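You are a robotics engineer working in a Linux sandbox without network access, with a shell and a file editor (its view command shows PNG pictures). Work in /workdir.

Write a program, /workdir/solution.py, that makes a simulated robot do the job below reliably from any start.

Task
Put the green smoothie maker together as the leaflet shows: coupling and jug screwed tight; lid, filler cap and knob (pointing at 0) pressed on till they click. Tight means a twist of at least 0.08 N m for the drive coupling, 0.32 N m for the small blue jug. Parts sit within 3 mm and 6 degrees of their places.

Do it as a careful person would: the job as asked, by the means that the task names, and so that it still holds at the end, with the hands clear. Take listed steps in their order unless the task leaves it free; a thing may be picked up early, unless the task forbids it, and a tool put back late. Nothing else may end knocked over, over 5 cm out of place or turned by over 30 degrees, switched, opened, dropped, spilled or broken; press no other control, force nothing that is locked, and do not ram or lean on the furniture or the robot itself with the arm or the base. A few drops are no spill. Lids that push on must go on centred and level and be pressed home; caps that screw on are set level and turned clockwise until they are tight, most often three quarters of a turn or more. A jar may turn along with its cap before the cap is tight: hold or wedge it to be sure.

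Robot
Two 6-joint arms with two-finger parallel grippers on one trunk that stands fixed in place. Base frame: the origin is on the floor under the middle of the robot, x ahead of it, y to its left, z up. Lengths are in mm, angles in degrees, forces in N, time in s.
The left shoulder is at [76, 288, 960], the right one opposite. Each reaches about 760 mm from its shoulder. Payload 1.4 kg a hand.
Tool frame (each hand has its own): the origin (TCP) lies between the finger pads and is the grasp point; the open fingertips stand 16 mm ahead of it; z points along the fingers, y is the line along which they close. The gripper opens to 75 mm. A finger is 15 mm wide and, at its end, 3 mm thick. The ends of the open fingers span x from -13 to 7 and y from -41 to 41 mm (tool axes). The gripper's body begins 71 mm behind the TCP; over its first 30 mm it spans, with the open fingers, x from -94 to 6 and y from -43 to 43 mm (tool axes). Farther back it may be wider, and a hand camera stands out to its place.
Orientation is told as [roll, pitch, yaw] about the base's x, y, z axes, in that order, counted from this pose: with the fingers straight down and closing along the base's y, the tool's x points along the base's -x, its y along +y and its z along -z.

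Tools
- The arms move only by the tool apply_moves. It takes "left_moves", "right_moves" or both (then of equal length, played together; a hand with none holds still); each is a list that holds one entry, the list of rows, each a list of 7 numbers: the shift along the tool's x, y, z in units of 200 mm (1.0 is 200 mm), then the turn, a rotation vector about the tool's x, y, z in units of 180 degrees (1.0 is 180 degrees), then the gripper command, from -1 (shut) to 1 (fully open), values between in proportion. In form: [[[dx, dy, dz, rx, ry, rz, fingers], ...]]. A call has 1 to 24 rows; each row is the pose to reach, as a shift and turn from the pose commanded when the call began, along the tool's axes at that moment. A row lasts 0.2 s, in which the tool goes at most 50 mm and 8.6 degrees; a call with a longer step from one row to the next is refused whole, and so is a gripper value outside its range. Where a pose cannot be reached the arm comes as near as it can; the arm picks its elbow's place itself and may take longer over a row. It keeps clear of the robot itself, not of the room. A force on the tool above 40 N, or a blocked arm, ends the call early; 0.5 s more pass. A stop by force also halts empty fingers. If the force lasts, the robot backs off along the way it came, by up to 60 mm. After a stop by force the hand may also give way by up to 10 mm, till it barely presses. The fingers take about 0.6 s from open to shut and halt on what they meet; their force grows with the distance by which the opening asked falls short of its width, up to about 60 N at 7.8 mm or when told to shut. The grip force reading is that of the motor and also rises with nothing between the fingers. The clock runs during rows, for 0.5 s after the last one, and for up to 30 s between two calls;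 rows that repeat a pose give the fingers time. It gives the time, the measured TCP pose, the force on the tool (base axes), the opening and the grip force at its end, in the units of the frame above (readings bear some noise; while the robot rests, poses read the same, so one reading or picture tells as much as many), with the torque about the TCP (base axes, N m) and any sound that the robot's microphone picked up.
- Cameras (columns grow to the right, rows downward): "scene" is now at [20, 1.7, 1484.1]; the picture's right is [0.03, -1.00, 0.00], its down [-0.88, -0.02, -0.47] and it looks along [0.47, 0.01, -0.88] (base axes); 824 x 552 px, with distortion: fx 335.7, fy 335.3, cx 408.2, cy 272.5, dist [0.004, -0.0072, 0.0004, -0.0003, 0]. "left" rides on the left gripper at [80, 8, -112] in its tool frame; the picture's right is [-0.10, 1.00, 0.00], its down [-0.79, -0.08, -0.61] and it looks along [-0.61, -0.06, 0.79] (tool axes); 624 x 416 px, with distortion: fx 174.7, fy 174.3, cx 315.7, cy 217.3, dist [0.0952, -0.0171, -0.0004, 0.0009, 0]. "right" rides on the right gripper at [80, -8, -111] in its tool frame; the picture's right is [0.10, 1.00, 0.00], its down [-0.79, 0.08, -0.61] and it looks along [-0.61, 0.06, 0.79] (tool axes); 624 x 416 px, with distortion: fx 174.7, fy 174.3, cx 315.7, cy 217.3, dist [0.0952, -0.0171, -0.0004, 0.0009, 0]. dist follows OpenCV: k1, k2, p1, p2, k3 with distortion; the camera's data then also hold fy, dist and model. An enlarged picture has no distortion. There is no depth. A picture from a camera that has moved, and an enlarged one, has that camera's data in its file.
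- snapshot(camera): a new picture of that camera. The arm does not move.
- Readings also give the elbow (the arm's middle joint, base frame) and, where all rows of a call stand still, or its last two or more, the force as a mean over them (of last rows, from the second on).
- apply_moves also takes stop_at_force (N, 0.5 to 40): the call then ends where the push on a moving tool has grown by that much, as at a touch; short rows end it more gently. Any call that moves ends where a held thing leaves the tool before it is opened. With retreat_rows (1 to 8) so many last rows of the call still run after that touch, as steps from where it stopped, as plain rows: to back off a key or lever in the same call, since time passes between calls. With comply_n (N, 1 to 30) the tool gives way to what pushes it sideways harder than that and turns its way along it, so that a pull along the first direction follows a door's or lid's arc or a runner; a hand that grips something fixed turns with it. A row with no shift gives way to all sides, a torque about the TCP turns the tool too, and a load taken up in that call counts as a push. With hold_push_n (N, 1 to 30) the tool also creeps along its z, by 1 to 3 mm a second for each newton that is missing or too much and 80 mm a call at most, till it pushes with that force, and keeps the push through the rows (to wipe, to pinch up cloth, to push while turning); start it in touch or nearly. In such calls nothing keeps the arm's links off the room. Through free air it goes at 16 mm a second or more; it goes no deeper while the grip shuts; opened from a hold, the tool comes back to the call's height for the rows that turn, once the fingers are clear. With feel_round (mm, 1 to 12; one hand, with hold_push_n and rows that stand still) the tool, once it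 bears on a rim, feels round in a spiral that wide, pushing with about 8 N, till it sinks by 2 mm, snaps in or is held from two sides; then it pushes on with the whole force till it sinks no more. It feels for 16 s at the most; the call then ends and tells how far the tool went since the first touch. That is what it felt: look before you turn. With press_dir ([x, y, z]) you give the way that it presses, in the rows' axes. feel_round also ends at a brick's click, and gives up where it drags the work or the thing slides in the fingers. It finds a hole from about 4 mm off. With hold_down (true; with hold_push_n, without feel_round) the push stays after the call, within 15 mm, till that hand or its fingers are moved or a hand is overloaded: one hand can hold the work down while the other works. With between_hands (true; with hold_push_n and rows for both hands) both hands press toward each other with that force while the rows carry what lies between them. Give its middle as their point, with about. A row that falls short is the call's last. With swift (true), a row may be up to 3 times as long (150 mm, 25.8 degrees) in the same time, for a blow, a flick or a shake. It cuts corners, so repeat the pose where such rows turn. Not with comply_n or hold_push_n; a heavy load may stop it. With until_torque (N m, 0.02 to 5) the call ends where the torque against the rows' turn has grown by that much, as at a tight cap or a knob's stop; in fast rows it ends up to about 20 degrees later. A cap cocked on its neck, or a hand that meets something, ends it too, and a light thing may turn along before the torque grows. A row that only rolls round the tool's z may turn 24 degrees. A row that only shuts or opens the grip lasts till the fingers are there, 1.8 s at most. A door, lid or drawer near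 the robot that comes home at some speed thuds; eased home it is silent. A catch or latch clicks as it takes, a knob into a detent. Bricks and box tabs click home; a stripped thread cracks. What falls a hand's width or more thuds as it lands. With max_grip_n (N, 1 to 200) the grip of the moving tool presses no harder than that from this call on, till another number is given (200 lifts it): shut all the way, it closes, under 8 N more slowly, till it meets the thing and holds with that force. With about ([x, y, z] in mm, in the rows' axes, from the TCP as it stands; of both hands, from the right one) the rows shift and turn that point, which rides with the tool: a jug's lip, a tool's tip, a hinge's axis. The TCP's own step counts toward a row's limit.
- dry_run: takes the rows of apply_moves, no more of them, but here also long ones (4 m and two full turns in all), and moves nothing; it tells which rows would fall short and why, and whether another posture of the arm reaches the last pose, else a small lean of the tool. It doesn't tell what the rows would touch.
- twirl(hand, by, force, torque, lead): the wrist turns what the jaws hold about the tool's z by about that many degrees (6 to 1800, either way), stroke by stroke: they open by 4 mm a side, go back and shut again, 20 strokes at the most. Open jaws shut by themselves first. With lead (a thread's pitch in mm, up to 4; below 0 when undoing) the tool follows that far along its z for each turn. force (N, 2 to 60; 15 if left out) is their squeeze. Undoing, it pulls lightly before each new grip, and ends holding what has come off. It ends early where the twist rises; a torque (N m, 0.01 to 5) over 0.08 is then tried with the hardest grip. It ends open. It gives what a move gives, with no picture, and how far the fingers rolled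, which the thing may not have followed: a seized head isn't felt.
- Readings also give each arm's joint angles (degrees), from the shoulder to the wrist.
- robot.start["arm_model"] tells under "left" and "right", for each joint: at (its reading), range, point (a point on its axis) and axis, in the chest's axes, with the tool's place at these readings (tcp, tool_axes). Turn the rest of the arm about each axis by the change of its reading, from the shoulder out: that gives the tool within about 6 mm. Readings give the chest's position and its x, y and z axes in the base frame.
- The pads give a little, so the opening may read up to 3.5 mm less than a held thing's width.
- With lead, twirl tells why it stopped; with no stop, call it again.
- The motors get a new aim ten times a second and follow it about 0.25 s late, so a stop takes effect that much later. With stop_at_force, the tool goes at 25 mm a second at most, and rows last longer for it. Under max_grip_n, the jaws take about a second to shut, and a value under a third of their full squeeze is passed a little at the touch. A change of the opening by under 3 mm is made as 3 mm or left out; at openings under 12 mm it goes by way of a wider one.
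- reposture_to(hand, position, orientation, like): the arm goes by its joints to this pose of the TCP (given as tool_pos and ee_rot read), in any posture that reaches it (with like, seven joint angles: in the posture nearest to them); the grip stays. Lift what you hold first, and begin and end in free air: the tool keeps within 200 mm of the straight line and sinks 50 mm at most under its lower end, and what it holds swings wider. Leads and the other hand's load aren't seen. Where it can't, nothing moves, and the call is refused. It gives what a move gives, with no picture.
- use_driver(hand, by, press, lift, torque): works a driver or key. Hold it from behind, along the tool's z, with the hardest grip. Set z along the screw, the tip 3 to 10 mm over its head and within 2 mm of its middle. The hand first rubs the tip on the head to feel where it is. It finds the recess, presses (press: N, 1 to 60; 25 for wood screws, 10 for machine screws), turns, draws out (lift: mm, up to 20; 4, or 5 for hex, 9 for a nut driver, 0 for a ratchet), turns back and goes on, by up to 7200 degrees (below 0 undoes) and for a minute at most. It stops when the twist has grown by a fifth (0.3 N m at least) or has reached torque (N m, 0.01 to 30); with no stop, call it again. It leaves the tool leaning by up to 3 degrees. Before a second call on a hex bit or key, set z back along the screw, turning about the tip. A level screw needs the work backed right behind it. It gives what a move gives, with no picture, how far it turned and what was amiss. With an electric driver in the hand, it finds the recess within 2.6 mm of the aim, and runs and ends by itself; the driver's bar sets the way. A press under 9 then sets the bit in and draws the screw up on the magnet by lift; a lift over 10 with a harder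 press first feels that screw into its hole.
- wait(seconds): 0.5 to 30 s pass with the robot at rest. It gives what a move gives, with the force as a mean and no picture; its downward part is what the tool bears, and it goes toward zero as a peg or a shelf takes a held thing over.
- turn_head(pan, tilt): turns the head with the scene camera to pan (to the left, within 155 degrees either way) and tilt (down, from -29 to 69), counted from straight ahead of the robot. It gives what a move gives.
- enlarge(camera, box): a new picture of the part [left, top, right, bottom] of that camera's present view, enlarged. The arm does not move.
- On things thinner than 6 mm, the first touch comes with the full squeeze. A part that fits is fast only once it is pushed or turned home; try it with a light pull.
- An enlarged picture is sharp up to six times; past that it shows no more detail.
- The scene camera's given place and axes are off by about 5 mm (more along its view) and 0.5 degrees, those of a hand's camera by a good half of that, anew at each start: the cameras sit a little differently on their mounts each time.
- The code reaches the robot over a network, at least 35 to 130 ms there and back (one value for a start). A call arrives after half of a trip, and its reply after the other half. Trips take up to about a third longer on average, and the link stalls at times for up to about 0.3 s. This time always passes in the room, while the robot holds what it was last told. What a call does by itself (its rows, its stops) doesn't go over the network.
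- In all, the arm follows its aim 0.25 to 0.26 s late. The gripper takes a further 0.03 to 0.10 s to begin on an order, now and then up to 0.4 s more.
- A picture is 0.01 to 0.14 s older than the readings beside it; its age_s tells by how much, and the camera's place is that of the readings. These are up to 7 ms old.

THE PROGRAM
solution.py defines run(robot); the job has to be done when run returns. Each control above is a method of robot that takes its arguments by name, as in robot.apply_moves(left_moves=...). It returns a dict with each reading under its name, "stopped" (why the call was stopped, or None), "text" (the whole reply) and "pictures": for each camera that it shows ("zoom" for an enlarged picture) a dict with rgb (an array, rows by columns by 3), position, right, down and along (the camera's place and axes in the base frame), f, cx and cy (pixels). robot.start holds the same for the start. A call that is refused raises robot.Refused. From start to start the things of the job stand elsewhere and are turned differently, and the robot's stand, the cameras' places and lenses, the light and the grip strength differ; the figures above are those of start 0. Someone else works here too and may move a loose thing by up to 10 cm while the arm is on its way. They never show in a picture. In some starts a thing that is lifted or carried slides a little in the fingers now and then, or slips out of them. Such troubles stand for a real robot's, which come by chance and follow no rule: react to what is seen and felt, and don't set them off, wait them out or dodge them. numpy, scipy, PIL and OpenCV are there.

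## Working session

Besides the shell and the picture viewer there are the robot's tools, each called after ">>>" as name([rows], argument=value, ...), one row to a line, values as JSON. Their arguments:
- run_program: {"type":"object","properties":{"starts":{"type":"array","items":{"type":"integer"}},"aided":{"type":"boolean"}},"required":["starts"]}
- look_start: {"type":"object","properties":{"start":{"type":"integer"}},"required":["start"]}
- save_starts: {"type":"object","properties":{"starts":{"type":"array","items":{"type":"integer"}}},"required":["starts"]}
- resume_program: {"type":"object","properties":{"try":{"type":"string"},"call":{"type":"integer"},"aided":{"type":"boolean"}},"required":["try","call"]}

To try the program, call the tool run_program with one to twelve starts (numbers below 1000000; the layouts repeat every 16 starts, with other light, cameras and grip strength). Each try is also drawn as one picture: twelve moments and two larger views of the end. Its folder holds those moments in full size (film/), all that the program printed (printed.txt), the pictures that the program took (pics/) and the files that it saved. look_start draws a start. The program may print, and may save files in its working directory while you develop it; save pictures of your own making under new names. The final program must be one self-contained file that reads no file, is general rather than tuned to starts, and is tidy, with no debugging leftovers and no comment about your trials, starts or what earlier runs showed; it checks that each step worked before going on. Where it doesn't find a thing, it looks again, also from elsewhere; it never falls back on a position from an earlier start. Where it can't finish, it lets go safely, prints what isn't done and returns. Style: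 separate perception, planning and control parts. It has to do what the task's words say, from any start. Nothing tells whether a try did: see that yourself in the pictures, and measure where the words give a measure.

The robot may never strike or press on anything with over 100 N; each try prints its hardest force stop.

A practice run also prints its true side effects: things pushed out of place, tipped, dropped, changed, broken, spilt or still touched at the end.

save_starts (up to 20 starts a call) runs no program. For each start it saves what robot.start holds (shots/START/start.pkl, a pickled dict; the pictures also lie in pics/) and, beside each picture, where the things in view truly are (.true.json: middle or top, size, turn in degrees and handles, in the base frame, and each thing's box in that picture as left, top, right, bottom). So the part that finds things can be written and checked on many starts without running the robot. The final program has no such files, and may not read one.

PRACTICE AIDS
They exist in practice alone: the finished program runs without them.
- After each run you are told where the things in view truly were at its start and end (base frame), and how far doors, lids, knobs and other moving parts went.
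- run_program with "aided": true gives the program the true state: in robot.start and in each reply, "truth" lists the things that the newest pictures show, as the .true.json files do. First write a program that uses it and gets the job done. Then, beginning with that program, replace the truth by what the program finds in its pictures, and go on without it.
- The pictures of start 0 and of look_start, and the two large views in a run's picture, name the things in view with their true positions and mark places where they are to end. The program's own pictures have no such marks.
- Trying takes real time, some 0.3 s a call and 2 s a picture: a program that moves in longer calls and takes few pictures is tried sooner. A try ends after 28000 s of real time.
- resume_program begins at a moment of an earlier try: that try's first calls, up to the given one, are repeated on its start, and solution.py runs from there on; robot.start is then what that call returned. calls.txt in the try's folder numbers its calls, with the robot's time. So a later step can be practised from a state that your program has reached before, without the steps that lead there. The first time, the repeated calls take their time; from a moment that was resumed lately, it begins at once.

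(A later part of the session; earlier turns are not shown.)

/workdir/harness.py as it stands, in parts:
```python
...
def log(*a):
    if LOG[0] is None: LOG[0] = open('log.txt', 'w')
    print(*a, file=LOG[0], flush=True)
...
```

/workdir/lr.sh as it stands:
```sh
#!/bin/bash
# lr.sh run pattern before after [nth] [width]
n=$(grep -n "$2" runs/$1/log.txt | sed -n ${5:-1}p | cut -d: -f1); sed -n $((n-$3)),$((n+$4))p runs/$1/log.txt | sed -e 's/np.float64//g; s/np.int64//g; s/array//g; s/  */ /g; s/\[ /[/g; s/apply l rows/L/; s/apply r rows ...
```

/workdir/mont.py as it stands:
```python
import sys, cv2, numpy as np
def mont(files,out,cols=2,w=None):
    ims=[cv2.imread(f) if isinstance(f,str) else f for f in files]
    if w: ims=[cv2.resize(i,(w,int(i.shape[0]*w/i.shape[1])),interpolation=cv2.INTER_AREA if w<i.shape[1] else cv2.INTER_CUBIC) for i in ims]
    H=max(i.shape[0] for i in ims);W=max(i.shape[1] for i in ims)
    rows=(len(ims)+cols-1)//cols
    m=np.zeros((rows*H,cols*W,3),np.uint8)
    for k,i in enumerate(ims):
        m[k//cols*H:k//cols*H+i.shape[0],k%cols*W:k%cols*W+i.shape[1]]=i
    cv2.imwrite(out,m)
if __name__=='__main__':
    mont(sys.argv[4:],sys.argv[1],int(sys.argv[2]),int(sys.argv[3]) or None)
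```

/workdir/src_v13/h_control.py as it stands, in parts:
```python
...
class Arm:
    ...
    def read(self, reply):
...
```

```bash
cd /workdir && ./lr.sh 062_start301 "^plan jug" 0 110 1 170 | grep -v "^line\|^ #"; echo; ./lr.sh 059_start269 "^plan jug" 0 130 1 170 | grep -v "^line\|^ #"
```

```text
plan jug 0.9655528871930996 ((-20), (40), 1) 1.5767958845529506
look jug [614.2 -257.5 743.2] yaw -92.8 tilt 0.2 q 0.84 moved [3.8 -5.6 -0.8] true jug [610.5 -255.6 744. ] yaw -94.0 tilt 0
look jug [614.2 -257.5 743.2] yaw -93.0 tilt 0.2 q 0.78 moved [-0. 0. -0.] true jug [610.5 -255.6 744. ] yaw -94.0 tilt 0
reach jug [-0.7 -0.1 1.4]
look jug [613.4 -257.6 743.8] yaw -92.4 tilt 0.4 q 0.69 moved [-0.8 -0.1 0.6] true jug [611.1 -255.5 744. ] yaw -93.0 tilt 0
held jug [612. -258.2 766.9] yaw -92.4 tilt 0.8 q 0.71 moved [0.1 0. 0.1] true jug [609.1 -255.5 765. ] yaw -93.0 tilt 1
look base [514.6 19.6 728.8] yaw -178.3 tilt 0.3 q 0.82 moved [6.7 11. -11.4] true base [507.5 8.6 740. ] yaw -179.0 tilt 0
held jug [504.9 6. 883.3] yaw 1.3 tilt 0.5 q 0.76 moved [0.2 0.1 -0.1] true jug [500.5 4. 880. ] yaw 0.0 tilt 1
look base [512.8 14.2 737. ] yaw -178.9 tilt 0.2 q 0.76 moved [-1.8 -5.4 -0. ] true base [507.5 8.6 740. ] yaw -179.0 tilt 0
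held jug [510.9 15.4 874.2] yaw 1.7 tilt 0.8 q 0.75 moved [-0. 0.1 0. ] true jug [506.5 12.6 871. ] yaw 1.0 tilt 1
look base [513.4 14.3 737. ] yaw -179.1 tilt 0.4 q 0.75 moved [0.6 0.1 0. ] true base [507.5 8.6 740. ] yaw -179.0 tilt 0
gauge jug est [-1.8 -0.7 11.4] yaw 0.3 tilt 0.9 | true [-0.5 0. 6. ] . ] yaw 0.0 tilt 1
held jug [512. 12.4 861.6] yaw 1.0 tilt 0.5 q 0.79 moved [0. -0.1 0. ] true jug [508.5 10. 859. ] yaw -0.0 tilt 1
look base [512.7 13.7 736.7] yaw -178.9 tilt 0.2 q 0.77 moved [-0.7 -0.6 -0.3] true base [507.5 8.6 740. ] yaw -179.0 tilt 0
gauge jug est [-0.4 -0.4 9.4] yaw -0.0 tilt 0.7 | true [0.5 0. 4. ] ] yaw -0.0 tilt 1
held jug [512.8 12.8 860.3] yaw 1.0 tilt 0.6 q 0.82 moved [-0.2 -0.1 0.1] true jug [508.5 11. 858. ] yaw -0.0 tilt 1
look base [512.8 13.3 737.1] yaw -178.9 tilt 0.2 q 0.77 moved [0.1 -0.4 0.1] true base [507.5 8.6 740. ] yaw -179.0 tilt 0
gauge jug est [0.4 0.7 7.6] yaw -0.1 tilt 0.8 | true [0.5 1. 3. ] ] yaw -0.0 tilt 1
held jug [512. 11.8 861. ] yaw 0.8 tilt 0.6 q 0.78 moved [0. 0.1 -0.1] true jug [508.5 10. 858. ] yaw -0.0 tilt 1
look base [512.5 13.4 737.6] yaw -179.1 tilt 0.3 q 0.78 moved [-0.3 0.1 0.4] true base [507.5 8.6 740. ] yaw -179.0 tilt 0
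gauge jug est [-0. -0.6 7.7] yaw -0.1 tilt 0.9 | true [1.5 1. 3. ] ] yaw -0.0 tilt 1
held jug [512.8 12.2 860.2] yaw 0.9 tilt 0.5 q 0.79 moved [0.1 -0.1 -0. ] true jug [508.5 10. 858. ] yaw -0.0 tilt 1
look base [512.3 12.8 738.2] yaw -178.9 tilt 0.3 q 0.75 moved [-0.2 -0.5 0.7] true base [507.5 8.6 740. ] yaw -179.0 tilt 0
gauge jug est [0.8 0.5 6.6] yaw -0.2 tilt 0.7 | true [0.5 1. 3. ] ] yaw -0.0 tilt 1
look base [512.7 12.6 738.2] yaw -178.9 tilt 0.1 q 0.64 moved [0.4 -0.2 0. ] true base [507.5 8.6 740. ] yaw -179.0 tilt 0
look jug [512.4 11.9 860. ] yaw 0.7 tilt 0.2 q 0.81 moved [0.5 0.3 6.3] true jug [507.5 9. 859. ] yaw -0.0 tilt 0
examine jug [0.5 0.3 6.3] yaw -0.4 tilt 0.2 jug [507.5 9. 859. ] yaw -0.0 tilt 0 base [507.5 8.6 740. ] yaw -179.0 tilt 0
stroke plan jug ((83.50999952421941), ((50), (45), -1))
look jug [512.4 10.2 860.4] yaw 1.1 tilt 0.3 q 0.79 moved [-0. -1.7 0.4] true jug [507.5 9. 859. ] yaw -0.0 tilt 0
reach jug [-0.7 0. -0.4]
look jug [511.7 8.2 859.9] yaw 3.5 tilt 0.4 q 0.82 moved [-0.7 -2. -0.5] true jug [507.5 6.2 859. ] yaw 2.0 tilt 0
turn 3 hand -2.8 T 0.09 0 [0.6 -0.6 -0.5] 5 7. 859. ] yaw -0.0 tilt 0 base -179
turn 11 hand -10.5 T 0.19 0 [0.9 -1.3 -0.3] 7 7. 859. ] yaw -8.0 tilt 0 base -179
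turn 19 hand -18.4 T 0.08 0 [-0.2 -1.3 -0.6] 6.9 859. ] yaw -16.0 tilt 0 base -179
turn 27 hand -26.6 T 0.20 0 [0.1 -1. -0.6] 6.7 859. ] yaw -24.0 tilt 1 base -179
turn 35 hand -34.6 T 0.20 0 [-0.5 -1.4 -0.7] 6.4 859. ] yaw -32.0 tilt 0 base -179
turn 43 hand -42.9 T 0.09 0 [-0.6 -1.3 -0.5] 6.8 859. ] yaw -40.0 tilt 0 base -179

plan jug 0.9643226607145605 ((-15), (40), 1) -1.799507717923973
look jug [614.7 -256.9 743.8] yaw -92.9 tilt 0.3 q 0.84 moved [-5.4 -8. -0.2] true jug [610.5 -255.6 744. ] yaw -94.0 tilt 0
look jug [613.9 -256.7 743.5] yaw -92.8 tilt 0.2 q 0.85 moved [-0.8 0.2 -0.3] true jug [610.5 -255.6 744. ] yaw -94.0 tilt 0
reach jug [2. 0.8 -0.6]
look jug [614.1 -255.6 744.7] yaw -91.9 tilt 0.5 q 0.76 moved [0.2 1.1 1.2] true jug [612.1 -254.5 744. ] yaw -93.0 tilt 0
held jug [612.8 -255. 766. ] yaw -91.8 tilt 0.9 q 0.75 moved [0.4 0.5 -0.4] true jug [610.1 -253.5 764. ] yaw -93.0 tilt 1
look base [527.4 13.9 730.3] yaw 179.8 tilt 0.3 q 0.88 moved [5.9 11.2 -9.6] true base [520.5 3.4 740. ] yaw 179.0 tilt 0
held jug [519.1 1.3 882.3] yaw -0.4 tilt 0.5 q 0.77 moved [-0.3 0.2 -0.2] true jug [514.5 -1.2 878. ] yaw -2.0 tilt 1
look base [526.8 9.7 736.6] yaw 179.2 tilt 0.4 q 0.86 moved [-0.5 -4.3 -0.4] true base [520.5 3.4 740. ] yaw 179.0 tilt 0
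held jug [526. 12.9 877.7] yaw -0.3 tilt 0.8 q 0.82 moved [-0.1 0.1 -0. ] true jug [521.5 9.8 874. ] yaw -2.0 tilt 1
look base [526.7 9. 737. ] yaw 179.1 tilt 0.5 q 0.80 moved [-0.1 -0.7 0. ] true base [520.5 3.4 740. ] yaw 179.0 tilt 0
gauge jug est [-1.7 0.8 14.3] yaw 0.1 tilt 0.6 | true [-0.5 3.8 9. ] ] yaw -2.0 tilt 1
held jug [527.8 8.9 865. ] yaw -1.1 tilt 0.2 q 0.83 moved [0. 0.1 -0.1] true jug [522.5 6.8 864. ] yaw -2.0 tilt 0
look base [526.1 7.9 737.5] yaw 179.0 tilt 0.4 q 0.80 moved [-0.6 -1.1 0.4] true base [520.5 3.4 740. ] yaw 179.0 tilt 0
gauge jug est [2.1 1.4 12.4] yaw -0.1 tilt 0.4 | true [2.5 3.8 9. ] ] yaw -2.0 tilt 0
held jug [526.3 7.8 860.9] yaw -1.3 tilt 0.8 q 0.84 moved [-0.1 0.1 0. ] true jug [521.5 5.8 858. ] yaw -2.0 tilt 1
look base [526.3 8.2 737.5] yaw 179.1 tilt 0.4 q 0.80 moved [0.3 0.4 0. ] true base [520.5 3.4 740. ] yaw 179.0 tilt 0
gauge jug est [0.1 0. 8.2] yaw -0.4 tilt 1.2 | true [0.5 1.8 3. ] ] yaw -2.0 tilt 1
held jug [526. 8.2 861.1] yaw -1.2 tilt 0.8 q 0.84 moved [-0.1 0.1 -0.1] true jug [521.5 5.8 858. ] yaw -2.0 tilt 1
look base [526.6 8.5 737.6] yaw 178.9 tilt 0.5 q 0.81 moved [0.2 0.3 0.1] true base [520.5 3.4 740. ] yaw 179.0 tilt 0
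gauge jug est [-0.1 0. 8.2] yaw -0.1 tilt 1.3 | true [1.5 0.8 4. ] ] yaw -2.0 tilt 1
held jug [526. 7.1 861.5] yaw -1.2 tilt 1.0 q 0.84 moved [0. 0.1 0. ] true jug [521.5 4.8 858. ] yaw -2.0 tilt 1
look base [526.3 8.3 738.2] yaw 179.1 tilt 0.5 q 0.78 moved [-0.3 -0.2 0.6] true base [520.5 3.4 740. ] yaw 179.0 tilt 0
gauge jug est [0.1 -0.7 8.1] yaw -0.3 tilt 1.5 | true [0.5 1.8 4. ] ] yaw -2.0 tilt 1
```

```bash
cd /workdir && ls runs/062_start301/dbg/*.jpg | grep -n "jug\|base" | tail -90 | awk -F/ '{print $NF}' | tr '\n' ' '; cat src/c_fit.py
```

```text
018_base.jpg 019_base.jpg 020_base.jpg 021_base.jpg 022_base.jpg 023_base.jpg 024_base.jpg 025_base.jpg 026_findbase.jpg 027_findjug.jpg 037_findbase.jpg 038_findjug.jpg 050_base.jpg 052_base.jpg 054_base.jpg 056_base.jpg 058_base.jpg 059_base.jpg 065_base.jpg 067_base.jpg 069_base.jpg 070_base.jpg 072_base.jpg 073_base.jpg 074_base.jpg 075_base.jpg 076_base.jpg 077_base.jpg 078_base.jpg 079_base.jpg 080_base.jpg 081_base.jpg 082_base.jpg 083_base.jpg 084_base.jpg 085_base.jpg 086_base.jpg 087_base.jpg 088_base.jpg 089_base.jpg 090_base.jpg 091_base.jpg 092_base.jpg 098_base.jpg 100_base.jpg 102_base.jpg 103_base.jpg 109_base.jpg 111_base.jpg 113_base.jpg 114_base.jpg 115_base.jpg 117_jug.jpg 118_jug.jpg 119_jug.jpg 120_jug.jpg 121_base.jpg 122_jug.jpg 123_base.jpg 124_jug.jpg 125_base.jpg 126_jug.jpg 127_base.jpg 128_jug.jpg 129_base.jpg 130_jug.jpg 131_base.jpg 132_jug.jpg 133_base.jpg 134_base.jpg 135_jug.jpg 136_jug.jpg 137_jug.jpg 138_jug.jpg 139_jug.jpg 140_jug.jpg 141_jug.jpg 142_jug.jpg 143_jug.jpg 144_jug.jpg 145_jug.jpg 146_jug.jpg 147_base.jpg 148_jug.jpg 149_base.jpg 150_jug.jpg 155_jug.jpg 157_jug.jpg 159_jug.jpg 160_jug.jpg 
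# =============================================================================
# Perception: pictures and model fitting
# =============================================================================


def camera_pose(picture):
    axes = np.array([picture["right"], picture["down"], picture["along"]]).T
    return Pose(picture["position"], Rotation.from_matrix(axes).as_matrix())


class View:
    """A picture without distortion and the pose of the camera that took it."""

    def __init__(self, picture, pose=None):
        self.f = float(picture["f"])
        self.centre = np.array([picture["cx"], picture["cy"]], float)
        self.rgb = np.ascontiguousarray(picture["rgb"])
        if picture.get("dist") is not None:
            lens = np.array([[self.f, 0, self.centre[0]], [0, picture["fy"], self.centre[1]], [0, 0, 1]])
            ideal = np.array([[self.f, 0, self.centre[0]], [0, self.f, self.centre[1]], [0, 0, 1]])
            self.rgb = cv2.undistort(self.rgb, lens, np.array(picture["dist"], float), None, ideal)
        self.pose = pose or camera_pose(picture)
        self.size = np.array(self.rgb.shape[1::-1])
        self._tone = None
        self._grain = {}

    def project(self, points):
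        q = self.pose.inv @ points
        return q[..., :2] / np.maximum(q[..., 2:], 1e-3) * self.f + self.centre

    def ray(self, pixels):
        flat = (np.asarray(pixels, float) - self.centre) / self.f
        return unit(np.concatenate([flat, np.ones(flat.shape[:-1] + (1,))], axis=-1) @ self.pose.R.T)

    def on_level(self, pixels, z):
        ray = self.ray(pixels)
        return self.pose.p + ray * (z - self.pose.p[2]) / np.minimum(ray[..., 2:], -1e-3)

    def scale(self, point):
        """Pixels per millimetre at a point."""
        return self.f / max((self.pose.inv @ point)[2], 10.0)

    def shows(self, pixels, border=2):
        return np.all((pixels > border) & (pixels < self.size - 1 - border), axis=-1)

    @property
    def tone(self):
        """Brightness and two colour differences, on a scale that evens out the exposure."""
        if self._tone is None:
            level = np.log(cv2.GaussianBlur(self.rgb.astype(np.float32), (0, 0), 0.9) + 25)
            mix = np.array([[0.3, 0.5, 0.2], [1.0, -1.0, 0.0], [0.4, 0.4, -0.8]], np.float32)
            self._tone = level @ mix.T
        return self._tone

    def grain(self, shrink):
        """The direction of the edges as a double-angle field, in a picture so many times smaller."""
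        if shrink not in self._grain:
            tone = cv2.GaussianBlur(self.tone, (0, 0), 0.5 * shrink)[::shrink, ::shrink]
            gx, gy = (cv2.Sobel(tone, cv2.CV_32F, *d) / 8 for d in ((1, 0), (0, 1)))
            power = (gx * gx + gy * gy).sum(axis=2) + 0.012 ** 2
            field = np.dstack([(gx * gx - gy * gy).sum(axis=2), (2 * gx * gy).sum(axis=2)]) / power[..., None]
            self._grain[shrink] = cv2.GaussianBlur(field, (0, 0), 0.7)
        return self._grain[shrink]


def sample(image, pixels):
    flat = np.asarray(pixels, np.float32).reshape(len(pixels), -1, 2)
    values = cv2.remap(image, flat, None, cv2.INTER_LINEAR, borderMode=cv2.BORDER_REPLICATE)
    return values.reshape(np.shape(pixels)[:-1] + image.shape[2:])


def hidden(points, eye, solids, grow):
    """Which points are hidden from the eye by any of the (solid, pose) pairs, grown by so many mm."""
    steps = np.concatenate([np.arange(1.0, 20), np.arange(20, 130, 2.5)])
    path = points[:, None] + unit(eye - points)[:, None] * steps[:, None]
    covered = np.zeros(len(points), bool)
    for solid, pose in solids:
        covered |= solid.contains(pose.inv @ path, grow).any(axis=1)
    return covered


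def visible_edges(view, shape, pose, others=(), marks=False):
    points, tangents = shape.edges(pose.inv @ view.pose.p, marks)
    near = view.shows(view.project(pose @ points), -100)
    points, tangents = points[near], tangents[near]
    keep = ~(hidden(pose @ points, view.pose.p, [(shape, pose)], -0.6) | hidden(pose @ points, view.pose.p, others, 0.6))
    return points[keep], tangents[keep]


def edge_pixels(view, pose, points, tangents):
    pixels = view.project(pose @ points)
    along = unit(view.project(pose @ (points + 0.1 * tangents)) - pixels)
    return pixels, along[:, ::-1] * [1, -1]


def double_angle(normals):
    return np.stack([normals[:, 0] ** 2 - normals[:, 1] ** 2, 2 * normals[:, 0] * normals[:, 1]], axis=1)


def best_yaw(view, shape, pose, turns, others, doubt=0.1):
    """The pose turned about its axis by that one of turns which fits the shape's marks best; wide turns meet doubt."""
    shrink = int(np.clip(round(0.5 * view.scale(pose.p)), 1, 4))
    scores = []
    for turn in turns:
        turned = pose @ upright((0, 0, 0), turn)
        pixels, normals = edge_pixels(view, turned, *visible_edges(view, shape, turned, others, marks=True))
        agreement = np.sum(sample(view.grain(shrink), pixels / shrink) * double_angle(normals), axis=1) if len(pixels) else []
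        scores.append(np.sum(agreement * view.shows(pixels)) / (len(pixels) + 10) - doubt * (abs(turn) > 15))
    return pose @ upright((0, 0, 0), turns[np.argmax(scores)])


def pointer_yaw(view, pose):
    """The knob's pose, turned to where its top is reddest."""
    turns = np.arange(0, 360, 2)
    spokes = circle(1.0, len(turns))[:, None] * np.arange(5.0, 15)[:, None] + SHAPES["knob"].height * UP
    redness = gaussian_filter1d(sample(view.tone, view.project(pose @ spokes))[..., 1].mean(axis=1), 3, mode="wrap")
    return pose @ upright((0, 0, 0), turns[redness.argmax()] * (redness.max() > np.median(redness) + 0.08))


def match_template(view, pixels, normals, reach, shrink):
    """The best shift (pixels, within reach) of a set of edges over the picture, and its score."""
    field = view.grain(shrink)
    span = int(np.ceil(reach / shrink))
    cells = np.round(pixels / shrink).astype(int)
    low, high = cells.min(axis=0), cells.max(axis=0)
    template = np.zeros((high[1] - low[1] + 1, high[0] - low[0] + 1, 2), np.float32)
    np.add.at(template, (cells[:, 1] - low[1], cells[:, 0] - low[0]), double_angle(normals) / len(pixels))
    size = tuple(int(v) for v in high - low + 1 + 2 * span)
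    move = np.float32([[1, 0, span - low[0]], [0, 1, span - low[1]]])
    scores = cv2.matchTemplate(cv2.warpAffine(field, move, size), template, cv2.TM_CCORR)
    _, best, _, where = cv2.minMaxLoc(scores)
    return (np.array(where) - span) * shrink, best


def search(view, shape, guesses, reach, others=(), level=False):
    """Slides each guessed pose over the picture by up to reach mm; gives (score, pose), best first.

    With level, the pose keeps its height; otherwise it keeps its distance from the camera.
    """
    found = []
    for pose in guesses:
        points, tangents = visible_edges(view, shape, pose, others)
        if len(points) < 12:
            continue
        middle = pose @ points.mean(axis=0)
        scale = view.scale(middle)
        pixels, normals = edge_pixels(view, pose, points, tangents)
        shrink = int(np.clip(round(scale * max(0.7, shape.radius / 45)), 1, 6))
        shift, score = match_template(view, pixels, normals, min(reach * scale, 400), shrink)
        pixel = view.project(middle) + shift
        if level:
            moved = view.on_level(pixel, middle[2])
        else:
            ray = view.ray(pixel)
            moved = view.pose.p + ray * (view.f / scale) / (ray @ view.pose.R[:, 2])
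        found.append((score, pose.shifted(moved - middle)))
    return sorted(found, key=lambda item: -item[0])


def nearest_edges(view, pixels, normals, spread):
    """For each model edge: the offset (pixels) to the likeliest picture edge, and its weight."""
    reach = int(np.ceil(2.5 * spread)) + 2
    offsets = np.arange(-reach, reach + 1.0)
    along = normals[:, ::-1] * [-1, 1]
    grid = (pixels[:, None, None] + offsets[:, None, None] * normals[:, None, None]
            + np.array([-2.0, 0.0, 2.0])[:, None] * along[:, None, None])
    profile = sample(view.tone, grid).mean(axis=2)
    slope = np.linalg.norm(profile[:, 2:] - profile[:, :-2], axis=2) / 2
    plain = slope * np.exp(profile[:, 1:-1, 0])
    left, middle, right = plain[:, :-2], plain[:, 1:-1], plain[:, 2:]
    position = offsets[2:-2] + np.clip(0.5 * (left - right) / np.minimum(left - 2 * middle + right, -1e-9), -0.5, 0.5)
    slope = slope[:, 1:-1]
    strength = np.where((middle >= left) & (middle > right), slope ** 2 / (slope ** 2 + 0.02 ** 2), 0)
    merit = strength * slope ** 0.3 * np.exp(-0.5 * (position / (1.5 * spread)) ** 2)
    rows, best = np.arange(len(pixels)), merit.argmax(axis=1)
    return position[rows, best], strength[rows, best] * view.shows(pixels, 3)


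class Fit:
    """A fitted pose, the share of the model's edges that the picture bears out, and its information."""

    def __init__(self, pose, quality, information):
        self.pose, self.quality, self.information = pose, quality, information

    @property
    def sure(self):
        """Whether the fit can be trusted; less shows of a thing on its side."""
        return self.quality >= (0.5 if self.pose.toppled else 0.62)


def refine(view, shape, pose, others=(), prior=None, slack=(20, 20, 20, 4, 4, 10), start=1.5):
    """Fits a pose to the picture's edges, starting within about `start` mm of them.

    The pose is drawn toward the prior with the given slack (mm and degrees, in the prior's axes).
    """
    prior = prior or pose
    axes = np.kron(np.eye(2), prior.R)
    stiffness = axes @ np.diag(1 / np.array(slack, float) ** 2) @ axes.T
    scale = view.scale(pose.p)
    floor = max(0.8, 0.2 * scale)
    information = np.zeros((6, 6))
    for turn, spread in enumerate(np.geomspace(max(start * scale, 1.5 * floor), floor, 9)):
        if turn % 3 == 0:
            points, tangents = visible_edges(view, shape, pose, others)
        if len(points) < 12:
            return Fit(pose, 0.0, information)
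        pixels, normals = edge_pixels(view, pose, points, tangents)
        offset, strength = nearest_edges(view, pixels, normals, min(spread, 25))
        local = view.pose.inv @ (pose @ points)
        depth = np.maximum(local[:, 2:], 10)
        toward = np.hstack([normals, -np.sum(normals * local[:, :2] / depth, axis=1, keepdims=True)])
        toward = (view.f / depth * toward) @ view.pose.R.T
        jacobian = np.hstack([toward, np.radians(np.cross(points @ pose.R.T, toward))])
        away = np.concatenate([pose.p - prior.p, rot_vector(pose.R @ prior.R.T)])
        step = np.zeros(6)
        for _ in range(3):
            weight = strength / (1 + ((offset - jacobian @ step) / spread) ** 2) ** 2 / (3 * spread) ** 2
            information = jacobian.T @ (weight[:, None] * jacobian)
            step = np.linalg.solve(information + stiffness, jacobian.T @ (weight * offset) - stiffness @ away)
        pose = Pose(pose.p + step[:3], rot(step[3:]) @ pose.R)
    inside = view.shows(pixels, 3)
    close = np.abs(offset - jacobian @ step) < 1.6 * floor
    quality = np.sum(close * np.minimum(1, 2.5 * strength)) / max(inside.sum(), min(0.6 * len(inside), 70))
    return Fit(pose, quality, information)
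```

```bash
cd /workdir/runs/062_start301/dbg && python3 ../../../mont.py /tmp/m.png 3 620 121_base.jpg 123_base.jpg 125_base.jpg 129_base.jpg 128_jug.jpg 133_base.jpg
```

```text
(no output)
```

View /tmp/m.png

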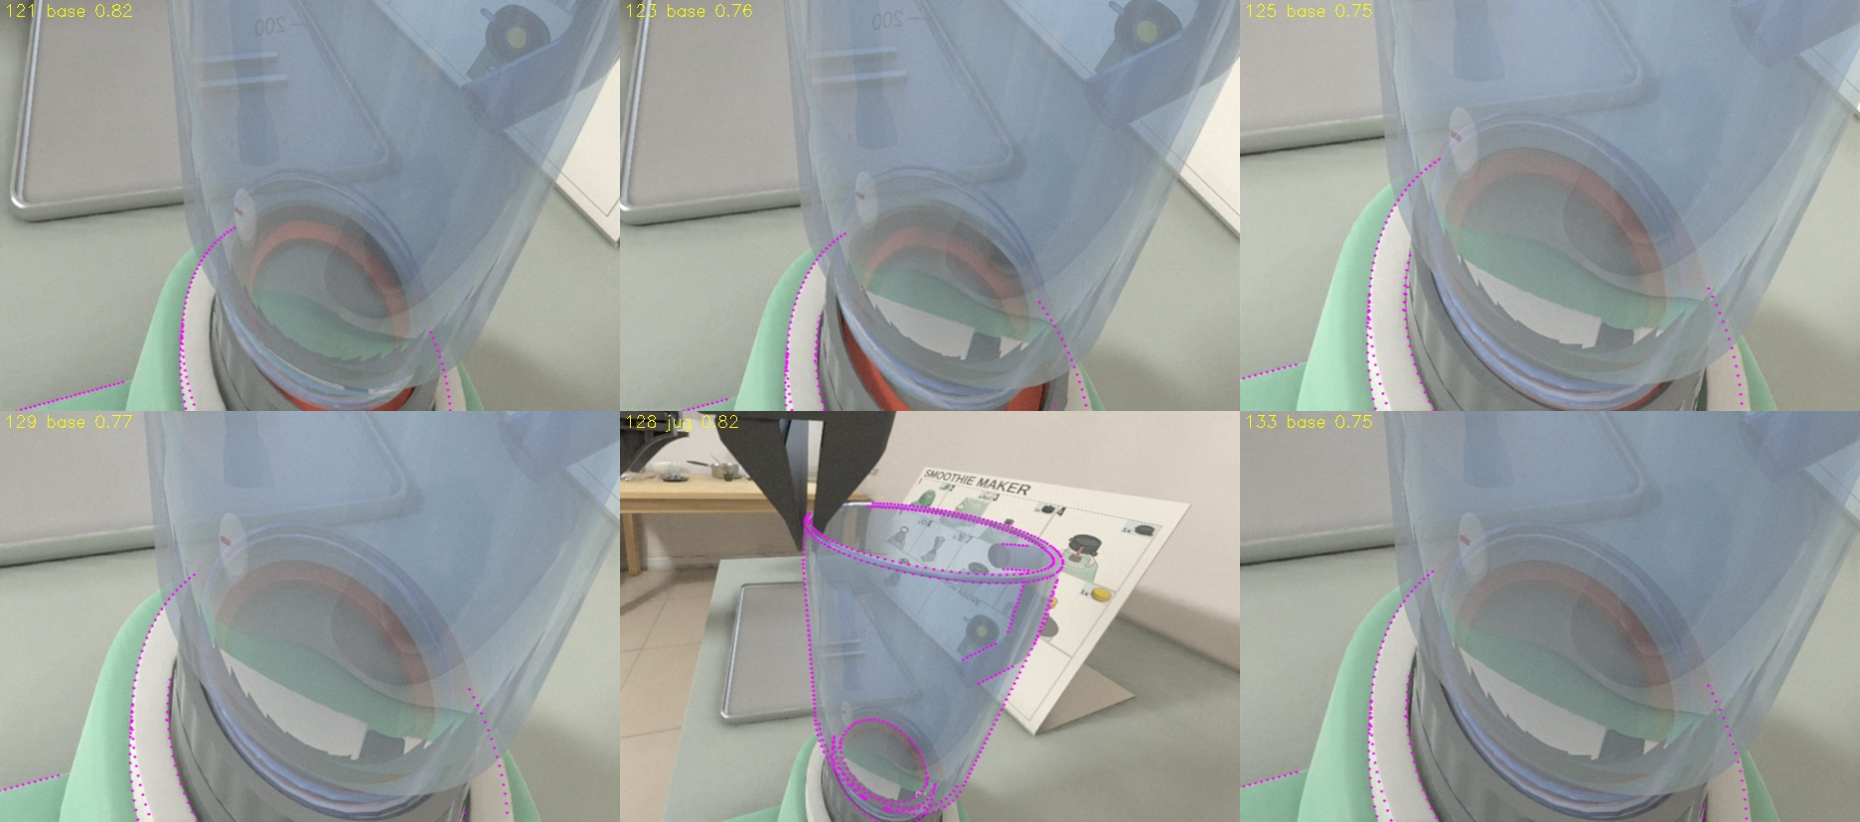

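```bash
cd /workdir && cat > t98.py <<'EOF'
import re,glob,numpy as np
num=r'-?\d+\.?\d*'
rows=[]
for d in sorted(glob.glob('runs/05[5-9]_*')+glob.glob('runs/06[0-9]_*')):
    try: L=open(d+'/log.txt').read().split('\n')
    except: continue
    lean=None; held=base=None
    for l in L:
        l2=l.replace('np.float64','').replace('np.int64','')
        if l.startswith('plan jug'):
            lean=float(re.findall(num,l2)[2])
        if l.startswith('held jug'):
            a=[float(x) for x in re.findall(num,l)]
            t=l.split('true')[1]; 
            b=[float(x) for x in re.findall(num,t)]
            held=(a[2],b[2]) if len(b)>2 else None
        if l.startswith('look base'):
            a=[float(x) for x in re.findall(num,l)]; base=a[2]
        if l.startswith('gauge jug') and 'None' not in l:
            a=[float(x) for x in re.findall(num,l)]
            if a[7]<10.5 and held: rows.append((d[5:],lean,a[2],a[7],held[0]-held[1],base-740,held[0]-855.25,held[1]-855.25))
for r in rows: 
    if r[3]<10: print('%s lean %d rel est %.1f true %.1f | jug err %.1f base err %.1f | abs est %.1f true %.1f'%r)
EOF
python3 t98.py | sort -k3,3n | awk '{print}' | cut -c1-120
```

```text
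056_start233 lean 25 rel est 5.0 true 4.0 | jug err 1.7 base err 0.1 | abs est 5.5 true 3.8
056_start235 lean 25 rel est 5.4 true 3.0 | jug err 2.5 base err -0.2 | abs est 5.2 true 2.8
057_start249 lean 25 rel est 5.1 true 3.0 | jug err 2.2 base err -0.6 | abs est 5.0 true 2.8
058_start262 lean 25 rel est 5.5 true 1.0 | jug err 5.6 base err 0.4 | abs est 6.4 true 0.8
058_start272 lean 25 rel est 4.6 true 3.0 | jug err 2.5 base err 0.5 | abs est 5.2 true 2.8
059_start287 lean 25 rel est 5.0 true 4.0 | jug err 0.2 base err -1.0 | abs est 4.0 true 3.8
059_start288 lean 25 rel est 6.5 true 6.0 | jug err 1.8 base err 0.8 | abs est 7.5 true 5.8
056_start234 lean 30 rel est 5.5 true 3.0 | jug err 3.0 base err -0.3 | abs est 5.8 true 2.8
056_start236 lean 30 rel est 5.6 true 3.0 | jug err 2.6 base err -0.4 | abs est 5.4 true 2.8
056_start238 lean 30 rel est 5.0 true 3.0 | jug err 3.1 base err 0.3 | abs est 5.9 true 2.8
056_start242 lean 30 rel est 4.9 true 4.0 | jug err 1.8 base err 0.7 | abs est 5.5 true 3.8
056_start243 lean 30 rel est 5.3 true 4.0 | jug err 2.8 base err 0.9 | abs est 6.5 true 3.8
056_start244 lean 30 rel est 5.8 true 5.0 | jug err 0.8 base err -0.5 | abs est 5.5 true 4.8
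056_start245 lean 30 rel est 6.1 true 4.0 | jug err 2.7 base err -0.2 | abs est 6.5 true 3.8
057_start246 lean 30 rel est 6.0 true 2.0 | jug err 5.2 base err 0.7 | abs est 7.0 true 1.8
057_start246 lean 30 rel est 7.7 true 4.0 | jug err 5.0 base err 0.6 | abs est 8.8 true 3.8
058_start259 lean 30 rel est 5.3 true 3.0 | jug err 2.8 base err 0.0 | abs est 5.5 true 2.8
058_start260 lean 30 rel est 4.6 true 4.0 | jug err 1.6 base err -0.1 | abs est 5.4 true 3.8
058_start261 lean 30 rel est 5.4 true 3.0 | jug err 2.3 base err -0.1 | abs est 5.0 true 2.8
058_start263 lean 30 rel est 4.7 true 3.0 | jug err 2.3 base err 0.3 | abs est 5.0 true 2.8
058_start266 lean 30 rel est 5.2 true 3.0 | jug err 3.7 base err -0.3 | abs est 5.5 true 1.8
058_start274 lean 30 rel est 5.4 true 4.0 | jug err 1.7 base err 0.2 | abs est 5.5 true 3.8
059_start267 lean 30 rel est 5.7 true 4.0 | jug err 2.1 base err -0.6 | abs est 5.9 true 3.8
059_start267 lean 30 rel est 7.2 true 6.0 | jug err 1.5 base err -0.7 | abs est 7.2 true 5.8
059_start268 lean 30 rel est 4.9 true 3.0 | jug err 2.7 base err 0.1 | abs est 5.5 true 2.8
059_start270 lean 30 rel est 5.2 true 3.0 | jug err 3.5 base err 0.7 | abs est 6.2 true 2.8
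059_start271 lean 30 rel est 5.3 true 4.0 | jug err 2.8 base err 1.2 | abs est 6.5 true 3.8
059_start275 lean 30 rel est 4.9 true 4.0 | jug err 2.0 base err 0.4 | abs est 5.8 true 3.8
060_start270 lean 30 rel est 5.3 true 3.0 | jug err 2.8 base err 0.1 | abs est 5.5 true 2.8
060_start287 lean 30 rel est 6.5 true 5.0 | jug err 3.2 base err 1.5 | abs est 8.0 true 4.8
060_start288 lean 30 rel est 5.0 true 4.0 | jug err 2.3 base err 0.9 | abs est 6.0 true 3.8
060_start290 lean 30 rel est 5.7 true 4.0 | jug err 3.0 base err 0.5 | abs est 6.8 true 3.8
060_start291 lean 30 rel est 5.8 true 5.0 | jug err 1.7 base err 0.3 | abs est 6.5 true 4.8
060_start292 lean 30 rel est 5.7 true 4.0 | jug err 1.6 base err -0.5 | abs est 5.4 true 3.8
060_start293 lean 30 rel est 5.6 true 4.0 | jug err 1.8 base err -0.5 | abs est 5.5 true 3.8
060_start294 lean 30 rel est 4.7 true 3.0 | jug err 2.7 base err 0.0 | abs est 5.5 true 2.8
060_start298 lean 30 rel est 5.2 true 3.0 | jug err 2.5 base err -0.6 | abs est 5.2 true 2.8
062_start308 lean 30 rel est 5.7 true 5.0 | jug err 1.3 base err -0.2 | abs est 6.0 true 4.8
056_start241 lean 35 rel est 6.3 true 3.0 | jug err 4.8 base err 1.1 | abs est 7.5 true 2.8
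058_start265 lean 35 rel est 4.7 true 3.0 | jug err 2.7 base err 0.4 | abs est 5.5 true 2.8
059_start273 lean 35 rel est 6.1 true 4.0 | jug err 3.1 base err 0.3 | abs est 6.9 true 3.8
059_start281 lean 35 rel est 4.5 true 3.0 | jug err 2.8 base err 0.5 | abs est 5.5 true 2.8
059_start285 lean 35 rel est 4.7 true 4.0 | jug err 0.5 base err -0.4 | abs est 4.2 true 3.8
060_start295 lean 35 rel est 4.9 true 3.0 | jug err 2.4 base err 0.3 | abs est 5.1 true 2.8
060_start297 lean 35 rel est 6.0 true 5.0 | jug err 2.2 base err 0.6 | abs est 7.0 true 4.8
056_start232 lean 40 rel est 5.1 true 4.0 | jug err 2.1 base err 0.1 | abs est 5.9 true 3.8
056_start237 lean 40 rel est 5.3 true 4.0 | jug err 2.8 base err 0.6 | abs est 6.5 true 3.8
056_start237 lean 40 rel est 9.5 true 9.0 | jug err 1.8 base err 0.3 | abs est 10.5 true 8.8
057_start247 lean 40 rel est 6.2 true 5.0 | jug err 2.3 base err -0.2 | abs est 6.0 true 3.8
057_start258 lean 40 rel est 5.4 true 4.0 | jug err 2.5 base err 0.5 | abs est 6.2 true 3.8
058_start264 lean 40 rel est 5.4 true 2.0 | jug err 4.8 base err 0.5 | abs est 6.5 true 1.8
058_start269 lean 40 rel est 5.6 true 2.0 | jug err 4.1 base err 0.1 | abs est 5.9 true 1.8
058_start269 lean 40 rel est 9.2 true 6.0 | jug err 3.5 base err 0.7 | abs est 27.2 true 23.8
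059_start269 lean 40 rel est 12.4 true 9.0 | jug err 1.0 base err -2.5 | abs est 9.8 true 8.8
059_start269 lean 40 rel est 14.3 true 9.0 | jug err 3.7 base err -3.0 | abs est 22.5 true 18.8
059_start269 lean 40 rel est 5.9 true 4.0 | jug err 3.4 base err 0.2 | abs est 6.1 true 2.8
059_start269 lean 40 rel est 8.1 true 4.0 | jug err 3.5 base err -1.8 | abs est 6.2 true 2.8
059_start269 lean 40 rel est 8.2 true 3.0 | jug err 2.9 base err -2.5 | abs est 5.6 true 2.8
059_start269 lean 40 rel est 8.2 true 4.0 | jug err 3.1 base err -2.4 | abs est 5.9 true 2.8
059_start280 lean 40 rel est 5.3 true 3.0 | jug err 3.0 base err 0.4 | abs est 5.8 true 2.8
060_start280 lean 40 rel est 4.6 true 3.0 | jug err 2.6 base err 0.3 | abs est 5.4 true 2.8
062_start301 lean 40 rel est 11.4 true 6.0 | jug err 3.2 base err -3.0 | abs est 19.0 true 15.8
062_start301 lean 40 rel est 6.6 true 3.0 | jug err 2.2 base err -1.8 | abs est 5.0 true 2.8
062_start301 lean 40 rel est 7.6 true 3.0 | jug err 2.3 base err -2.9 | abs est 5.0 true 2.8
062_start301 lean 40 rel est 7.7 true 3.0 | jug err 3.0 base err -2.4 | abs est 5.8 true 2.8
062_start301 lean 40 rel est 9.4 true 4.0 | jug err 2.6 base err -3.3 | abs est 6.4 true 3.8
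```

```bash
cd /workdir && ./lr.sh 062_start308 "^DONE foot" 0 330 1 150 | grep -v "^line\|^ #\|^cal\|^find\|^lanes" | head -90
```

```text
DONE foot
plan ring 0.8808797088407148 ((-10), (35), 1) 60.398873128854405
look ring [545.1 78.5 750.8] yaw -0.0 tilt 0.4 q 0.84 moved [-5.6 1. -0.2] true ring [545. 77. 752.] yaw -88.0 tilt 0
look ring [544.8 77.8 751. ] yaw -0.0 tilt 0.3 q 0.82 moved [-0.2 -0.7 0.1] true ring [545. 77. 752.] yaw -88.0 tilt 0
rail [1.8 -0.7 4.1]
reach ring [-0.6 0.3 -1. ]
look ring [547.2 82.4 751.9] yaw -0.0 tilt 0.8 q 0.80 moved [2.3 4.6 1. ] true ring [548. 82. 752.] yaw -87.0 tilt 0
held ring [545.3 83.2 774.5] yaw 0.0 tilt 0.6 q 0.80 moved [0. -0. -0.] true ring [545. 83. 775.] yaw -87.0 tilt 0
look base [516.6 -79.1 740.4] yaw 174.7 tilt 1.1 q 0.92 moved [0.2 1.1 -0.1] true base [513.3 -77.7 740. ] yaw 174.0 tilt 0
held ring [516.5 -79.5 893.3] yaw -35.0 tilt 9.9 q 0.81 moved [-0. -0.1 -0. ] true ring [511. -77. 887.] yaw -122.0 tilt 10
TROUBLE ring the seat of the ring is out of reach
plan ring 0.9046482374681051 ((-10), (35), 1) 61.064940770996316
look ring [544.7 84.3 751.2] yaw -0.0 tilt 0.3 q 0.83 moved [-3.9 -5.6 0.2] true ring [544. 83. 752.] yaw -87.0 tilt 0
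look ring [544.9 84.3 751.3] yaw -0.0 tilt 0.4 q 0.83 moved [0.2 0. 0.1] true ring [544. 83. 752.] yaw -87.0 tilt 0
reach ring [1.3 -1.1 -0.8]
look ring [548.2 83.5 752. ] yaw -0.0 tilt 2.9 q 0.82 moved [3.3 -0.8 0.7] true ring [549. 83. 751.] yaw -80.0 tilt 3
held ring [548.2 83.4 774.6] yaw -0.0 tilt 2.9 q 0.83 moved [-0.1 0. 0. ] true ring [548. 84. 773.] yaw -80.0 tilt 3
look base [517.1 -77.9 740.5] yaw 174.8 tilt 1.0 q 0.88 moved [0.5 -6.7 0.5] true base [513.3 -77.7 740. ] yaw 174.0 tilt 0
held ring [518.2 -71.4 895.6] yaw -35.1 tilt 9.9 q 0.78 moved [0. -0.1 -0. ] true ring [513. -70. 889.] yaw -115.0 tilt 10
TROUBLE ring the seat of the ring is out of reach
plan ring 0.7753625926214269 ((-10), (35), -1) 76.10182268484499
look ring [547.4 86. 751.6] yaw -0.0 tilt 0.5 q 0.85 moved [3.2 0.7 0.6] true ring [547. 85. 752.] yaw -79.0 tilt 0
look ring [546.9 85.4 751.5] yaw -0.0 tilt 0.5 q 0.84 moved [-0.5 -0.6 -0.1] true ring [547. 85. 752.] yaw -79.0 tilt 0
reach ring [0.2 1.1 -1.1]
look ring [548.8 88.4 754.4] yaw 0.2 tilt 6.5 q 0.85 moved [1.9 2.9 2.9] true ring [551. 91. 751.] yaw -85.0 tilt 6
held ring [546.9 88.4 777.3] yaw 0.4 tilt 6.3 q 0.87 moved [0.1 -0. 0.1] true ring [548. 90. 773.] yaw -85.0 tilt 6
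look base [519.2 -82.6 741.5] yaw 173.9 tilt 0.1 q 0.70 moved [2.5 -11.3 1.5] true base [513.3 -77.7 740. ] yaw 174.0 tilt 0
held ring [516.1 -70.2 891.3] yaw -19.8 tilt 9.9 q 0.77 moved [-0.1 0.1 0. ] true ring [510. -66. 882.] yaw -105.0 tilt 10
TROUBLE ring the seat of the ring is out of reach
plan ring 0.6631030142950658 ((-15), (40), -1) 71.52086754277897
look ring [557.5 93.2 745.6] yaw 0.4 tilt 0.6 q 0.30 moved [3.9 -2.2 -5.4] true ring [549. 89. 741.] yaw -84.0 tilt 14
look ring [549.1 89.5 750.6] yaw 0.8 tilt 14.0 q 0.83 moved [-4.5 -5.9 -0.4] true ring [549. 89. 741.] yaw -84.0 tilt 14
look ring [548.6 88.7 750.4] yaw 0.8 tilt 14.2 q 0.78 moved [-0.5 -0.9 -0.3] true ring [549. 89. 741.] yaw -84.0 tilt 14
reach ring [0.5 -0. 0.7]
look ring [549.7 88.4 751.3] yaw 0.8 tilt 11.2 q 0.80 moved [1.1 -0.3 0.9] true ring [551. 88. 744.] yaw -87.0 tilt 12
held ring [548.7 88.8 773.3] yaw 0.8 tilt 11.3 q 0.76 moved [0.1 0. -0. ] true ring [549. 89. 765.] yaw -87.0 tilt 12
look base [515.5 -79.8 739.7] yaw 174.6 tilt 0.2 q 0.73 moved [-1.2 -8.4 -0.3] true base [513.3 -77.7 740. ] yaw 174.0 tilt 0
held ring [515.1 -71.7 892.8] yaw -24.5 tilt 9.9 q 0.72 moved [0. -0. -0.] true ring [513. -70. 885.] yaw -112.0 tilt 10
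look base [516.5 -80.4 740. ] yaw 174.7 tilt 0.4 q 0.96 moved [1. -0.6 0.3] true base [513.3 -77.7 740. ] yaw 174.0 tilt 0
gauge ring est [-2.1 1. 21.2] yaw -0.1 tilt 0.8 | true [-3. 0. 18.6] yaw -112.0 tilt 10
held ring [515.8 -79. 864.8] yaw -23.7 tilt 10.2 q 0.79 moved [0.5 -0.2 -0.1] true ring [513. -77. 857.] yaw -111.0 tilt 10
look base [516. -80. 739.9] yaw 174.8 tilt 0.4 q 0.96 moved [-0.5 0.4 -0.1] true base [513.3 -77.7 740. ] yaw 174.0 tilt 0
gauge ring est [0.3 0.5 7.7] yaw -0.1 tilt 1.3 | true [-1. 0. 5.6] yaw -111.0 tilt 10
look base [516.2 -79.8 740.1] yaw 174.8 tilt 0.4 q 0.97 moved [0.2 0.2 0.2] true base [513.3 -77.7 740. ] yaw 174.0 tilt 0
gauge ring est [2.3 2.2 8.4] yaw 0.4 tilt 1.4 | true [1. 1. 6.6] yaw -111.0 tilt 9
look base [515.3 -77.9 740.2] yaw 174.6 tilt 0.2 q 0.80 moved [-0.9 1.9 0.2] true base [513.3 -77.7 740. ] yaw 174.0 tilt 0
look ring [516.6 -76.9 852.7] yaw -23.5 tilt 0.5 q 0.73 moved [0.3 0.9 0.3] true ring [514. -76. 852.] yaw -112.0 tilt 0
examine ring [-0.9 0.3 0.3] yaw 71.9 tilt 0.6 ring [514. -76. 852.] yaw -112.0 tilt 0 base [513.3 -77.7 740. ] yaw 174.0 tilt 0
DONE ring
plan jug 1.4979616597932912 ((-60), (30), -1) 1.3443377572985469
look jug [602.2 -448.6 743.4] yaw -84.6 tilt 0.9 q 0.81 moved [-1.5 -8.2 -0.6] true jug [599.1 -444.6 744. ] yaw -85.0 tilt 0
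look jug [600.7 -448.9 742.5] yaw -84.5 tilt 0.8 q 0.80 moved [-1.5 -0.2 -0.9] true jug [599.1 -444.6 744. ] yaw -85.0 tilt 0
reach jug [0.6 -0. -0.1]
look jug [602. -447.9 743.9] yaw -86.0 tilt 0.4 q 0.75 moved [1.3 1. 1.4] true jug [598.9 -445.5 743. ] yaw -87.0 tilt 1
held jug [602.3 -447.7 770.5] yaw -86.2 tilt 0.6 q 0.75 moved [0.3 0. 0.1] true jug [597.9 -445.5 768. ] yaw -87.0 tilt 1
look base [519.9 -75. 740.6] yaw 174.4 tilt 0.7 q 0.88 moved [4.6 2.9 0.4] true base [513.3 -77.7 740. ] yaw 174.0 tilt 0
held jug [513.9 -79.3 883.3] yaw -7.1 tilt 0.9 q 0.77 moved [-0.4 0.2 0.2] true jug [509.6 -81.8 880. ] yaw -6.0 tilt 1
look base [519.6 -75.4 740.7] yaw 174.4 tilt 0.6 q 0.90 moved [-0.3 -0.4 0. ] true base [513.3 -77.7 740. ] yaw 174.0 tilt 0
gauge jug est [-2.1 -0.8 13.4] yaw 0.2 tilt 0.7 | true [-2.4 -1.5 13. ] ] yaw -4.0 tilt 0
held jug [518.6 -75.4 861.3] yaw -3.4 tilt 0.7 q 0.78 moved [-0. 0.2 0. ] true jug [513.6 -77.5 860. ] yaw -4.0 tilt 1
look base [519.4 -76. 739.8] yaw 174.1 tilt 0.6 q 0.90 moved [-0.3 -0.6 -0.8] true base [513.3 -77.7 740. ] yaw 174.0 tilt 0
gauge jug est [-0.4 0.6 5.7] yaw 2.6 tilt 1.2 | true [0.6 -0.5 5. ] ] yaw -4.0 tilt 1
look base [519.4 -76.3 739.6] yaw 174.3 tilt 0.5 q 0.87 moved [0. -0.3 -0.3] true base [513.3 -77.7 740. ] yaw 174.0 tilt 0
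look jug [518.3 -75.3 858.8] yaw -3.8 tilt 0.3 q 0.76 moved [-0.8 0.9 3.5] true jug [512.6 -76.5 859. ] yaw -4.0 tilt 0
examine jug [-0.9 0.8 3.5] yaw 2.0 tilt 0.8 jug [512.6 -76.5 859. ] yaw -4.0 tilt 0 base [513.3 -77.7 740. ] yaw 174.0 tilt 0
stroke plan jug ((114.74978493911418), ((80), (35), 1))
look jug [517.9 -73.2 860. ] yaw -3.1 tilt 0.2 q 0.79 moved [-0.4 2.1 1.2] true jug [512.6 -76.5 859. ] yaw -4.0 tilt 0
reach jug [-0.9 0.1 1.8]
look jug [517.2 -72.5 859. ] yaw -2.9 tilt 0.3 q 0.74 moved [-0.7 0.7 -0.9] true jug [512.6 -76.5 859. ] yaw -4.0 tilt 0
turn 3 hand -2.5 T 0.08 0 [-0.1 -0.8 -0.4] 6 -76.8 859. ] yaw -6.0 tilt 0 base 174
turn 11 hand -10.7 T 0.02 0 [0.8 -0.9 0.2] -76.8 859. ] yaw -14.0 tilt 0 base 174
turn 19 hand -18.9 T 0.04 0 [0.7 -1.4 0.2] -76.9 859. ] yaw -22.0 tilt 0 base 174
turn 27 hand -26.7 T 0.04 0 [0.5 -1.5 0.2] -77.2 859. ] yaw -30.0 tilt 0 base 174
turn 35 hand -34.9 T 0.16 0 [0.6 -1.8 -0.3] -76.8 859. ] yaw -38.0 tilt 1 base 174
turn 43 hand -42.8 T 0.20 0 [0.9 -1.8 -0.3] -76.5 858. ] yaw -46.0 tilt 1 base 174
turn 51 hand -50.5 T 0.20 0 [0.6 -1.8 -0.6] -76.6 858. ] yaw -54.0 tilt 1 base 174
turn 59 hand -58.8 T 0.25 0 [0.4 -2.4 -0.8] -77. 858. ] yaw -62.0 tilt 1 base 174
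turn 67 hand -67.0 T 0.27 0 [0.5 -2.6 -0.7] -76.8 858. ] yaw -70.0 tilt 1 base 174
turn 75 hand -74.9 T 0.17 0 [0.7 -2.2 -0.6] -76. 858. ] yaw -78.0 tilt 1 base 174
turn 80 hand -79.5 T 0.25 0 [0.7 -2.2 -1. ] -76.7 858. ] yaw -83.0 tilt 1 base 174
stroke plan jug ((114.23275950204314), ((80), (35), 1))
look jug [518.2 -73.3 859.3] yaw -82.3 tilt 0.2 q 0.82 moved [1. -0.8 0.2] true jug [513.4 -76.7 858. ] yaw -83.0 tilt 0
reach jug [-0.4 0.4 1.1]
look jug [517.2 -72.7 858.2] yaw -80.7 tilt 0.2 q 0.76 moved [-1. 0.6 -1.1] true jug [513. -76.7 858. ] yaw -82.0 tilt 0
turn 3 hand -2.8 T 0.08 0 [0.7 -0.5 0.2] -76.6 858. ] yaw -84.0 tilt 0 base 174
turn 11 hand -10.6 T 0.11 0 [0.7 -0.7 0. ] -76.5 858. ] yaw -92.0 tilt 0 base 174
turn 19 hand -18.5 T 0.11 0 [0.4 -0.8 0.1] -75.8 858. ] yaw -100.0 tilt 0 base 174
turn 27 hand -26.3 T 0.06 0 [0.4 -1.3 0.1] -76.6 858. ] yaw -108.0 tilt 1 base 174
turn 35 hand -34.7 T 0.27 0 [0.4 -1.8 -0.7] -76.7 858. ] yaw -116.0 tilt 0 base 174
turn 43 hand -42.6 T 0.10 0 [0.6 -1.6 -0.1] -76.2 858. ] yaw -124.0 tilt 0 base 174
```

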